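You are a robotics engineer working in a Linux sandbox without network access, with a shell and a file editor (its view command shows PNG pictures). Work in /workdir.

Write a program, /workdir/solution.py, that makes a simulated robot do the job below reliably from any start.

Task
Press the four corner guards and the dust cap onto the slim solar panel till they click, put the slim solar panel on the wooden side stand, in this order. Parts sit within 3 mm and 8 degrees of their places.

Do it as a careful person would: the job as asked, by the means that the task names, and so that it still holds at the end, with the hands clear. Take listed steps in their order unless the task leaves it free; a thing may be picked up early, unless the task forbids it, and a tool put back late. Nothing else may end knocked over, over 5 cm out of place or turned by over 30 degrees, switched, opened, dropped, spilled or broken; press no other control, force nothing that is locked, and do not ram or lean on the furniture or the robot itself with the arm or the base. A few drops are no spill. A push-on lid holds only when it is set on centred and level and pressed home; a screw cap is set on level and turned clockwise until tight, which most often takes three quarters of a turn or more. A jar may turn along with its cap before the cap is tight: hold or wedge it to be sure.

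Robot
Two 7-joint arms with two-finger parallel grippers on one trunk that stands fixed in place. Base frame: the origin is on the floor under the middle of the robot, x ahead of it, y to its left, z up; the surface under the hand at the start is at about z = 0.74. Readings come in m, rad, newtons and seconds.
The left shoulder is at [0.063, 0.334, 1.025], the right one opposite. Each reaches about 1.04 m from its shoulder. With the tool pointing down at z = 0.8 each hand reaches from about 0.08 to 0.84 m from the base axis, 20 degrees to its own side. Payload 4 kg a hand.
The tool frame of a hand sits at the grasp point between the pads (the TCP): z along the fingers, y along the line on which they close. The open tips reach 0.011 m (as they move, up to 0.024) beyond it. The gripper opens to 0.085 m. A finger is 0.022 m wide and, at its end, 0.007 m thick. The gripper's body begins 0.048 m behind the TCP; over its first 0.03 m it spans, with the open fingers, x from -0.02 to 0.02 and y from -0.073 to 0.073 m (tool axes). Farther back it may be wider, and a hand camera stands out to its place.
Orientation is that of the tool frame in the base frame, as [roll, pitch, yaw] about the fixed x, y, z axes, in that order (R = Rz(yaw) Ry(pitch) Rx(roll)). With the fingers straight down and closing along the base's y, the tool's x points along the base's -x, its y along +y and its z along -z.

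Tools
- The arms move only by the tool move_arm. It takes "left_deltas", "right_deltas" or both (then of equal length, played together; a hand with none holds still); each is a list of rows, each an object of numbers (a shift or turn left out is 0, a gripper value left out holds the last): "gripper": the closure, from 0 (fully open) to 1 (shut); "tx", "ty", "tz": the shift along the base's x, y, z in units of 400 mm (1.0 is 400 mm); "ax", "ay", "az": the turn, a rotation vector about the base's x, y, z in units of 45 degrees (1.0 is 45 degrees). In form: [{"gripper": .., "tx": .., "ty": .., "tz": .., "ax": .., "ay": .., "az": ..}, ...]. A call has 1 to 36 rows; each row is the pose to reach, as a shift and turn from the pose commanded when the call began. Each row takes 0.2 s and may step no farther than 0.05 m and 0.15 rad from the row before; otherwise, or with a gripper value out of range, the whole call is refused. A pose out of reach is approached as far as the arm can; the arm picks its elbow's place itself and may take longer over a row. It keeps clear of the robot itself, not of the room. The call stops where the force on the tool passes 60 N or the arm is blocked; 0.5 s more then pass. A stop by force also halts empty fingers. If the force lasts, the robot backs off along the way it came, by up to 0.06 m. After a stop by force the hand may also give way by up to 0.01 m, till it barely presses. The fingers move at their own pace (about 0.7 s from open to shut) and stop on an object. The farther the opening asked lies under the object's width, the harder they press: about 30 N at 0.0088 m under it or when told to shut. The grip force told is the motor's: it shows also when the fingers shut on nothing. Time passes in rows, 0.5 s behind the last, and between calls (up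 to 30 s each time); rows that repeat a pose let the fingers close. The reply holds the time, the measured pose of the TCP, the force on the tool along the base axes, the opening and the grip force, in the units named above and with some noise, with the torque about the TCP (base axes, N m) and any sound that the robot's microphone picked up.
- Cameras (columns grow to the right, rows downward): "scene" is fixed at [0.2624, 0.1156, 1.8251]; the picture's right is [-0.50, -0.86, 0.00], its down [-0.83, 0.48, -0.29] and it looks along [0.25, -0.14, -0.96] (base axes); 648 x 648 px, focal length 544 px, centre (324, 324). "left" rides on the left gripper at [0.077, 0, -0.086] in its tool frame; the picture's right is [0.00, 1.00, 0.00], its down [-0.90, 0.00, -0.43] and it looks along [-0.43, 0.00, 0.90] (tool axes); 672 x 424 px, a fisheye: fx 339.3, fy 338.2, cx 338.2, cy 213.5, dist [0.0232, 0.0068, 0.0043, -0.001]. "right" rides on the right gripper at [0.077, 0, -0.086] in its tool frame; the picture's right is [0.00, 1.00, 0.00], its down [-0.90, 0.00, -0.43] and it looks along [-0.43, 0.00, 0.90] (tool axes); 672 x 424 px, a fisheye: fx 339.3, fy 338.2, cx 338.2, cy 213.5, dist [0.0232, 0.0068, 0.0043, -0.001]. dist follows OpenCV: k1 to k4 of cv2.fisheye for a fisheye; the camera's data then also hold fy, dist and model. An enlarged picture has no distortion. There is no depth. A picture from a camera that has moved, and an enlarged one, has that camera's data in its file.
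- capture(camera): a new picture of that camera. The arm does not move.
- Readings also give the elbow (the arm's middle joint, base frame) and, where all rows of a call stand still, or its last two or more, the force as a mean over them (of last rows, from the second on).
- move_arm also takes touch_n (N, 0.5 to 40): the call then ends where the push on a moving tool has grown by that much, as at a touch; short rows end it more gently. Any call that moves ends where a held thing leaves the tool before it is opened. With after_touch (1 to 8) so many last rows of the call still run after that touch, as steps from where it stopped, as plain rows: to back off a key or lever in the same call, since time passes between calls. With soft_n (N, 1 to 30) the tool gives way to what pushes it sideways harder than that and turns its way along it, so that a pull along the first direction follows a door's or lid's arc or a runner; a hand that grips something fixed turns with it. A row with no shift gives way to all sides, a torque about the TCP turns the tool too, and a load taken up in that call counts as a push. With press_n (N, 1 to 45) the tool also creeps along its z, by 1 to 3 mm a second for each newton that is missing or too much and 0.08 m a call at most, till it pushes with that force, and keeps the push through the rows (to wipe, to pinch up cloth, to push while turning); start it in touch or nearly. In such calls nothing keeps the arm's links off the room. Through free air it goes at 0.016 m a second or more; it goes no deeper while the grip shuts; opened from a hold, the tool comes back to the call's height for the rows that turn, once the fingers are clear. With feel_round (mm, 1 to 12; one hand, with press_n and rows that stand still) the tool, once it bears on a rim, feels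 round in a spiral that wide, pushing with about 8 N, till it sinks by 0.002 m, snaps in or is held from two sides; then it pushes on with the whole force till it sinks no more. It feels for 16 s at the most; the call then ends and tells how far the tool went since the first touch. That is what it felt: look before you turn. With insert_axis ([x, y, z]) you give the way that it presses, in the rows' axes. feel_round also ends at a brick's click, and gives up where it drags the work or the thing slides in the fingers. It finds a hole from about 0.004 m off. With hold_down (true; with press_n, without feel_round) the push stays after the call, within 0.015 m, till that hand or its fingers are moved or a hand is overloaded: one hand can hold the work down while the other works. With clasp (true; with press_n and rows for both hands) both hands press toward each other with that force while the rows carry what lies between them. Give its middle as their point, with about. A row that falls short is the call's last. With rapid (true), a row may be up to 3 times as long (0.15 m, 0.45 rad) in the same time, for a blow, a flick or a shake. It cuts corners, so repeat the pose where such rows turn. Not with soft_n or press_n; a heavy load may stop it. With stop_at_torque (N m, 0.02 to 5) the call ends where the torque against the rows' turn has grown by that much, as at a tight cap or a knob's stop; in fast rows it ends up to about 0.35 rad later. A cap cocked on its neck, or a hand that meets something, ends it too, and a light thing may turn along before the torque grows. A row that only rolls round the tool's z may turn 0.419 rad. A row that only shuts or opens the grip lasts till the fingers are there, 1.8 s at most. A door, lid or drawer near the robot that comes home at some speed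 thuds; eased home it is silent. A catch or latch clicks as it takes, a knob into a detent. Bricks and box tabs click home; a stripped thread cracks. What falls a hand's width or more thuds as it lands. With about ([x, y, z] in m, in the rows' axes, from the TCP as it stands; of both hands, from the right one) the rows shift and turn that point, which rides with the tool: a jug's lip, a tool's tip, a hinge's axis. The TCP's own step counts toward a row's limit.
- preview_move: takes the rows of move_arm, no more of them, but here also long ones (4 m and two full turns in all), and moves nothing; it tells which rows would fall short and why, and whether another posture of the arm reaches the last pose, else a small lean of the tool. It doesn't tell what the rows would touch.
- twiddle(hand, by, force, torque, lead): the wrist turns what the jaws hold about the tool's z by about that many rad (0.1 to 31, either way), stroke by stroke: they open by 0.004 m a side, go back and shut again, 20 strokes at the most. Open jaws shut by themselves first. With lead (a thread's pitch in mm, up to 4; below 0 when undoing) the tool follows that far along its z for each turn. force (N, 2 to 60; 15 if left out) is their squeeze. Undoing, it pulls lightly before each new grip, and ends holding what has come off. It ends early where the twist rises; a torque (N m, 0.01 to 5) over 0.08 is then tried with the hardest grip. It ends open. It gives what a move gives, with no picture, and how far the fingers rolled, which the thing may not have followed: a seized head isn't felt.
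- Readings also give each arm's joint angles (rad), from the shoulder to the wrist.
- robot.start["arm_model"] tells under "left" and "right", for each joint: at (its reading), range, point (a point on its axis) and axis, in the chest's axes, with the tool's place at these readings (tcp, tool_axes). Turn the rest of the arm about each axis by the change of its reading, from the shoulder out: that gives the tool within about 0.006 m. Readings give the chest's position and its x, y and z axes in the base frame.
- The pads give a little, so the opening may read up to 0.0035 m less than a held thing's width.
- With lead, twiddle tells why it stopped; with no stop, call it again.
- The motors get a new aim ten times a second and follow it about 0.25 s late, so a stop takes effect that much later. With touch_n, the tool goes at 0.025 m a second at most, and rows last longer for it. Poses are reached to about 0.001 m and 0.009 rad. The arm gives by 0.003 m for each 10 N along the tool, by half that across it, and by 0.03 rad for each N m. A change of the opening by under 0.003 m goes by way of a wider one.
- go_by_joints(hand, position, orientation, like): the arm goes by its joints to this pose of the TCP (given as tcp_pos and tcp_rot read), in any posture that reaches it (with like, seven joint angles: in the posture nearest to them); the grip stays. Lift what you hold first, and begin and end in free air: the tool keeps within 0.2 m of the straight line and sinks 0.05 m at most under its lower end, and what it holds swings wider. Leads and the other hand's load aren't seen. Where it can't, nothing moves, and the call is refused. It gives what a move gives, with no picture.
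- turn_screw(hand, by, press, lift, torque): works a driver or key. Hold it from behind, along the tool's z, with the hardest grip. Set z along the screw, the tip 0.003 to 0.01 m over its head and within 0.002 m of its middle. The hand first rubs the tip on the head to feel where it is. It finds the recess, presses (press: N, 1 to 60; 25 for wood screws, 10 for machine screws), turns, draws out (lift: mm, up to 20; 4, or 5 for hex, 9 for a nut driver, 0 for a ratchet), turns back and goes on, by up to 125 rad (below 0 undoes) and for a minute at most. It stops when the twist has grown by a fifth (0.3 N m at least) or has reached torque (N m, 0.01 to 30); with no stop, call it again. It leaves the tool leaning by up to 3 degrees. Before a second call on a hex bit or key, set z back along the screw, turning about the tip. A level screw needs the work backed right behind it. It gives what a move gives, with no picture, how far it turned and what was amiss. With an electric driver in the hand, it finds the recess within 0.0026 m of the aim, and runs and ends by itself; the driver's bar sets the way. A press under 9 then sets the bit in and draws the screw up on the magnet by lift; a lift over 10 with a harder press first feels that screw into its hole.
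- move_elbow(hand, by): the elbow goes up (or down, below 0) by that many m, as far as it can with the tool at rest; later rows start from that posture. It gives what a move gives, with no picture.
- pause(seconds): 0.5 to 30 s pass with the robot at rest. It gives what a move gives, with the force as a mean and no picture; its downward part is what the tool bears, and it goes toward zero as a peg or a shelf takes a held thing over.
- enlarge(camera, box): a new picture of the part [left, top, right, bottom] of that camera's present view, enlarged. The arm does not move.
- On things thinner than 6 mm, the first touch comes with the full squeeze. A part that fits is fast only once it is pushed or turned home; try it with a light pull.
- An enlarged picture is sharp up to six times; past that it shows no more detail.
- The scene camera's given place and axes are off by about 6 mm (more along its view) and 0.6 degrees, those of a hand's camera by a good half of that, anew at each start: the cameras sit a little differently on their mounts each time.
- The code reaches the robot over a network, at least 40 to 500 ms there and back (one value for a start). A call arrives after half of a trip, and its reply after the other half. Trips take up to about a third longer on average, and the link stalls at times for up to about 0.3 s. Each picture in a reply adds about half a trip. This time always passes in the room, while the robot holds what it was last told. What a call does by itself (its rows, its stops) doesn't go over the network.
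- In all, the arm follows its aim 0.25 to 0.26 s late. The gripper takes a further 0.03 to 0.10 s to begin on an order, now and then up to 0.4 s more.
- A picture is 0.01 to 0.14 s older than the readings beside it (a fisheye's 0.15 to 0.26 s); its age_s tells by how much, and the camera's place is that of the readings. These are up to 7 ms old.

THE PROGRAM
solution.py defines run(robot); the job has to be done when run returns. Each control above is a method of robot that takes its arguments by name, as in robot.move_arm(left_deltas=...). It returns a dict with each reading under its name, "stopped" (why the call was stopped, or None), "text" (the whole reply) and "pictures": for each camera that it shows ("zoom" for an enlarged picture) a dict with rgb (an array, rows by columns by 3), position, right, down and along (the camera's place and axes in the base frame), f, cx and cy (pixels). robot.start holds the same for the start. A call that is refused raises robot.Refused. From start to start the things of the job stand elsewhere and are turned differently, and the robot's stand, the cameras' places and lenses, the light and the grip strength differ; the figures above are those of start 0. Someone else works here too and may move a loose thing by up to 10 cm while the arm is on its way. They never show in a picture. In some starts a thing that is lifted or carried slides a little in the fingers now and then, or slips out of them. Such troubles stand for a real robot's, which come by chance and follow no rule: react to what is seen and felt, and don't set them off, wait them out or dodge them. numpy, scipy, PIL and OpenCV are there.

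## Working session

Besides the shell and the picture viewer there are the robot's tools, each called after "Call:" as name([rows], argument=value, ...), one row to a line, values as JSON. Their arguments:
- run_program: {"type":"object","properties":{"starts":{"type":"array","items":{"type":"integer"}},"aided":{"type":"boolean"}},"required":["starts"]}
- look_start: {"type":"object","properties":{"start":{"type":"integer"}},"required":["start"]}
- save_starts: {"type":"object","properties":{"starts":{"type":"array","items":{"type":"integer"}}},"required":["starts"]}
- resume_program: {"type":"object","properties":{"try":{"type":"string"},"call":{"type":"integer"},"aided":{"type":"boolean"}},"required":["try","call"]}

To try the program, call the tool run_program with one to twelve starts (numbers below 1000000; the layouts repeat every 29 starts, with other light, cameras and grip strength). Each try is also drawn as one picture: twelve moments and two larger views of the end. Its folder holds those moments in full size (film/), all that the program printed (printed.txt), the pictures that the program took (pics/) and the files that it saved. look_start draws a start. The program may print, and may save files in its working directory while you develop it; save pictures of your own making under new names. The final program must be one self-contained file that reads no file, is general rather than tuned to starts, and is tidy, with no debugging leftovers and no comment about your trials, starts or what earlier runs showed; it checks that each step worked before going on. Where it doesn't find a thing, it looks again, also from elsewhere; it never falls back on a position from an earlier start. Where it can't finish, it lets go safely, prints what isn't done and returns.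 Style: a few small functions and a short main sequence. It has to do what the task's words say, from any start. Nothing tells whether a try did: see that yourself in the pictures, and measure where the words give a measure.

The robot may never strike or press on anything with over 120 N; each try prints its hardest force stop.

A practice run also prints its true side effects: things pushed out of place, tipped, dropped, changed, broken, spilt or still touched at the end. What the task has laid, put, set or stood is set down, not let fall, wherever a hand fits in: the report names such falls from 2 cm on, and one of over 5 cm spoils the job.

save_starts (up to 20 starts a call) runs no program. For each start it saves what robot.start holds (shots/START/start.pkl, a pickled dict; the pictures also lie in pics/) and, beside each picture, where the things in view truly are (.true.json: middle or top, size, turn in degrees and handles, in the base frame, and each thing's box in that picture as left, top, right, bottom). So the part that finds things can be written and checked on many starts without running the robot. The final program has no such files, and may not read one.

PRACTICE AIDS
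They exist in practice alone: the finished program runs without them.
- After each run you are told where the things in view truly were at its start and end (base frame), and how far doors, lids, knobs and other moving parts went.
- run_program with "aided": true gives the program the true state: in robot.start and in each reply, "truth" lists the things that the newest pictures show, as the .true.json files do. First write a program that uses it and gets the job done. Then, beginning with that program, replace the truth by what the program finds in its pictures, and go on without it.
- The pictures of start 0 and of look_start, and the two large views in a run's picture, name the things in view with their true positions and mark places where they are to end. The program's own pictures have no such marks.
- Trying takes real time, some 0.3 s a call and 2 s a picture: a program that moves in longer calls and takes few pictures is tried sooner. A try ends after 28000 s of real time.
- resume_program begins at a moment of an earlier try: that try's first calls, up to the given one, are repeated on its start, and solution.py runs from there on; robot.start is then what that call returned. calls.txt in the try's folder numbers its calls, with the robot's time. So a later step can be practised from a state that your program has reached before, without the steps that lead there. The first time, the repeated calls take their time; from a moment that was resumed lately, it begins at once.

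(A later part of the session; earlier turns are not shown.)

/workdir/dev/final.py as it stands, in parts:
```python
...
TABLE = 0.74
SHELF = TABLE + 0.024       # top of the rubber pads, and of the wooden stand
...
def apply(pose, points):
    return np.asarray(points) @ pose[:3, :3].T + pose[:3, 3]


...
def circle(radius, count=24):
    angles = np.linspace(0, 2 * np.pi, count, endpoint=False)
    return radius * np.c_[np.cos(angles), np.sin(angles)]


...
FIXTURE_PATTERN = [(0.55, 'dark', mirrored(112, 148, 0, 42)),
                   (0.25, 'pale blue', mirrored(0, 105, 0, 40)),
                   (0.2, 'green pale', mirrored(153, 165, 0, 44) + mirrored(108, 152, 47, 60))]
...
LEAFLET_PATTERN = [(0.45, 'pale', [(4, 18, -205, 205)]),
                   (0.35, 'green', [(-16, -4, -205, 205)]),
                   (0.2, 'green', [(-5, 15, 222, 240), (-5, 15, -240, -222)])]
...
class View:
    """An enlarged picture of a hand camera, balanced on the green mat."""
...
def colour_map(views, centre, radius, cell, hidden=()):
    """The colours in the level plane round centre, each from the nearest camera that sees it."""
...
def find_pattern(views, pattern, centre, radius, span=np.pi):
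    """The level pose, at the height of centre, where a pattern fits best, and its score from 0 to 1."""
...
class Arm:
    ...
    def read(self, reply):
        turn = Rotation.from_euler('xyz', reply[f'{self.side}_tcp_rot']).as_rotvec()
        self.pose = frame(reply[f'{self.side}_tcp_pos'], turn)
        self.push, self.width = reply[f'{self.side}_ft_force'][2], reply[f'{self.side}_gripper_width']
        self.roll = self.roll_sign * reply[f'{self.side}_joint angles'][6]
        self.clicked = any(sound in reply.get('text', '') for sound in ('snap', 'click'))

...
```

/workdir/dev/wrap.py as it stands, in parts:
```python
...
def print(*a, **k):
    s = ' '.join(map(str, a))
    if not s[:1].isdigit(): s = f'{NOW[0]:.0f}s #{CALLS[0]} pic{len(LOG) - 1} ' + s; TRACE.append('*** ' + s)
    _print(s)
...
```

```bash
cd /workdir && cat > dev/logm.py <<'E'
import sys,pickle,cv2
from PIL import Image, ImageDraw
L=pickle.load(open(sys.argv[1],'rb')); out,cols,size=sys.argv[2],int(sys.argv[3]),int(sys.argv[4])
idx=[int(a) for a in sys.argv[5:]] or range(len(L))
dec=lambda a: a if a.ndim==3 else cv2.imdecode(a,1)
ims=[Image.fromarray(dec(L[i]['pic']['rgb'])) for i in idx]
ims=[i.resize((size,int(i.height*size/i.width)),Image.LANCZOS) if i.width!=size else i for i in ims]
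h=max(i.height for i in ims)
m=Image.new('RGB',(size*cols,h*((len(ims)+cols-1)//cols)))
for k,i in enumerate(ims):
    ImageDraw.Draw(i).text((3,3),f"{L[idx[k]]['tag']}",fill=(255,0,255))
    m.paste(i,(size*(k%cols),h*(k//cols)))
m.save(out)
E
```

```text
(no output)
```

Call:
run_program(starts=[2], aided=true)

```text
start 2: the program ran to its end; ended at 581 s after 311 calls; force stops 0; side effects: none; picture: runs/009_start2/film.png
truly, at the start (base frame, m): corner guard middle [0.668, 0.135, 0.754], turned -163.0 degrees; corner guard middle [0.375, -0.002, 0.754], turned 137.0 degrees; corner guard middle [0.428, 0.112, 0.754], turned -40.0 degrees; corner guard middle [0.406, 0.213, 0.754], turned 152.0 degrees; dust cap middle [0.347, 0.073, 0.748], turned -33.0 degrees; slim solar panel middle [0.558, 0.098, 0.777], turned -90.0 degrees; wooden side stand top [0.518, -0.247, 0.764], turned -90.0 degrees
truly, at the end (base frame, m): corner guard middle [0.54, 0.226, 0.784], turned 90.0 degrees; corner guard middle [0.375, -0.002, 0.754], turned 137.0 degrees; corner guard middle [0.427, 0.112, 0.754], turned -41.0 degrees; corner guard middle [0.576, 0.226, 0.784], turned 0.0 degrees; dust cap middle [0.347, 0.073, 0.748], turned -33.0 degrees; slim solar panel middle [0.558, 0.098, 0.777], turned -90.0 degrees; wooden side stand top [0.518, -0.247, 0.764], turned -90.0 degrees; spring plunger middle [0.418, -0.497, 0.773], turned -90.0 degrees; spring plunger middle [0.468, -0.497, 0.773], turned -90.0 degrees; spring plunger middle [0.518, -0.497, 0.773], turned -90.0 degrees; spring plunger middle [0.568, -0.497, 0.773], turned -90.0 degrees; plunger holder middle [0.518, -0.497, 0.748], turned -90.0 degrees; spring plunger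 middle [0.618, -0.497, 0.773], turned -90.0 degrees; union nut middle [0.403, -0.646, 0.747], turned 90.0 degrees; union nut middle [0.411, -0.713, 0.747], turned 90.0 degrees; black plug middle [0.654, 0.644, 0.746], turned -90.0 degrees
149s #96 pic16 Looking again: the fingers missed the corner guard.
176s #111 pic19 Looking again: the fixture is not where it was seen.
188s #119 pic19 Looking again: the right arm stopped short: None.
223s #134 pic22 Looking again: the fixture is not where it was seen.
254s #150 pic25 Looking again: the fixture is not where it was seen.
286s #169 pic28 Looking again: the fixture is not where it was seen.
322s #183 pic30 Looking again: the right arm stopped short: None.
356s #199 pic33 Looking again: the fixture is not where it was seen.
366s #207 pic33 Looking again: the right arm stopped short: None.
403s #222 pic36 Looking again: the fixture is not where it was seen.
435s #237 pic39 Looking again: the fixture is not where it was seen.
468s #256 pic42 Looking again: the fixture is not where it was seen.
502s #270 pic44 Looking again: the right arm stopped short: None.
537s #285 pic47 Looking again: the fixture is not where it was seen.
570s #304 pic50 Looking again: the fixture is not where it was seen.
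575s #308 pic50 Not done: 2 corner guards and 1 dust caps are still to be pressed on, and the panel is not on the stand.
```

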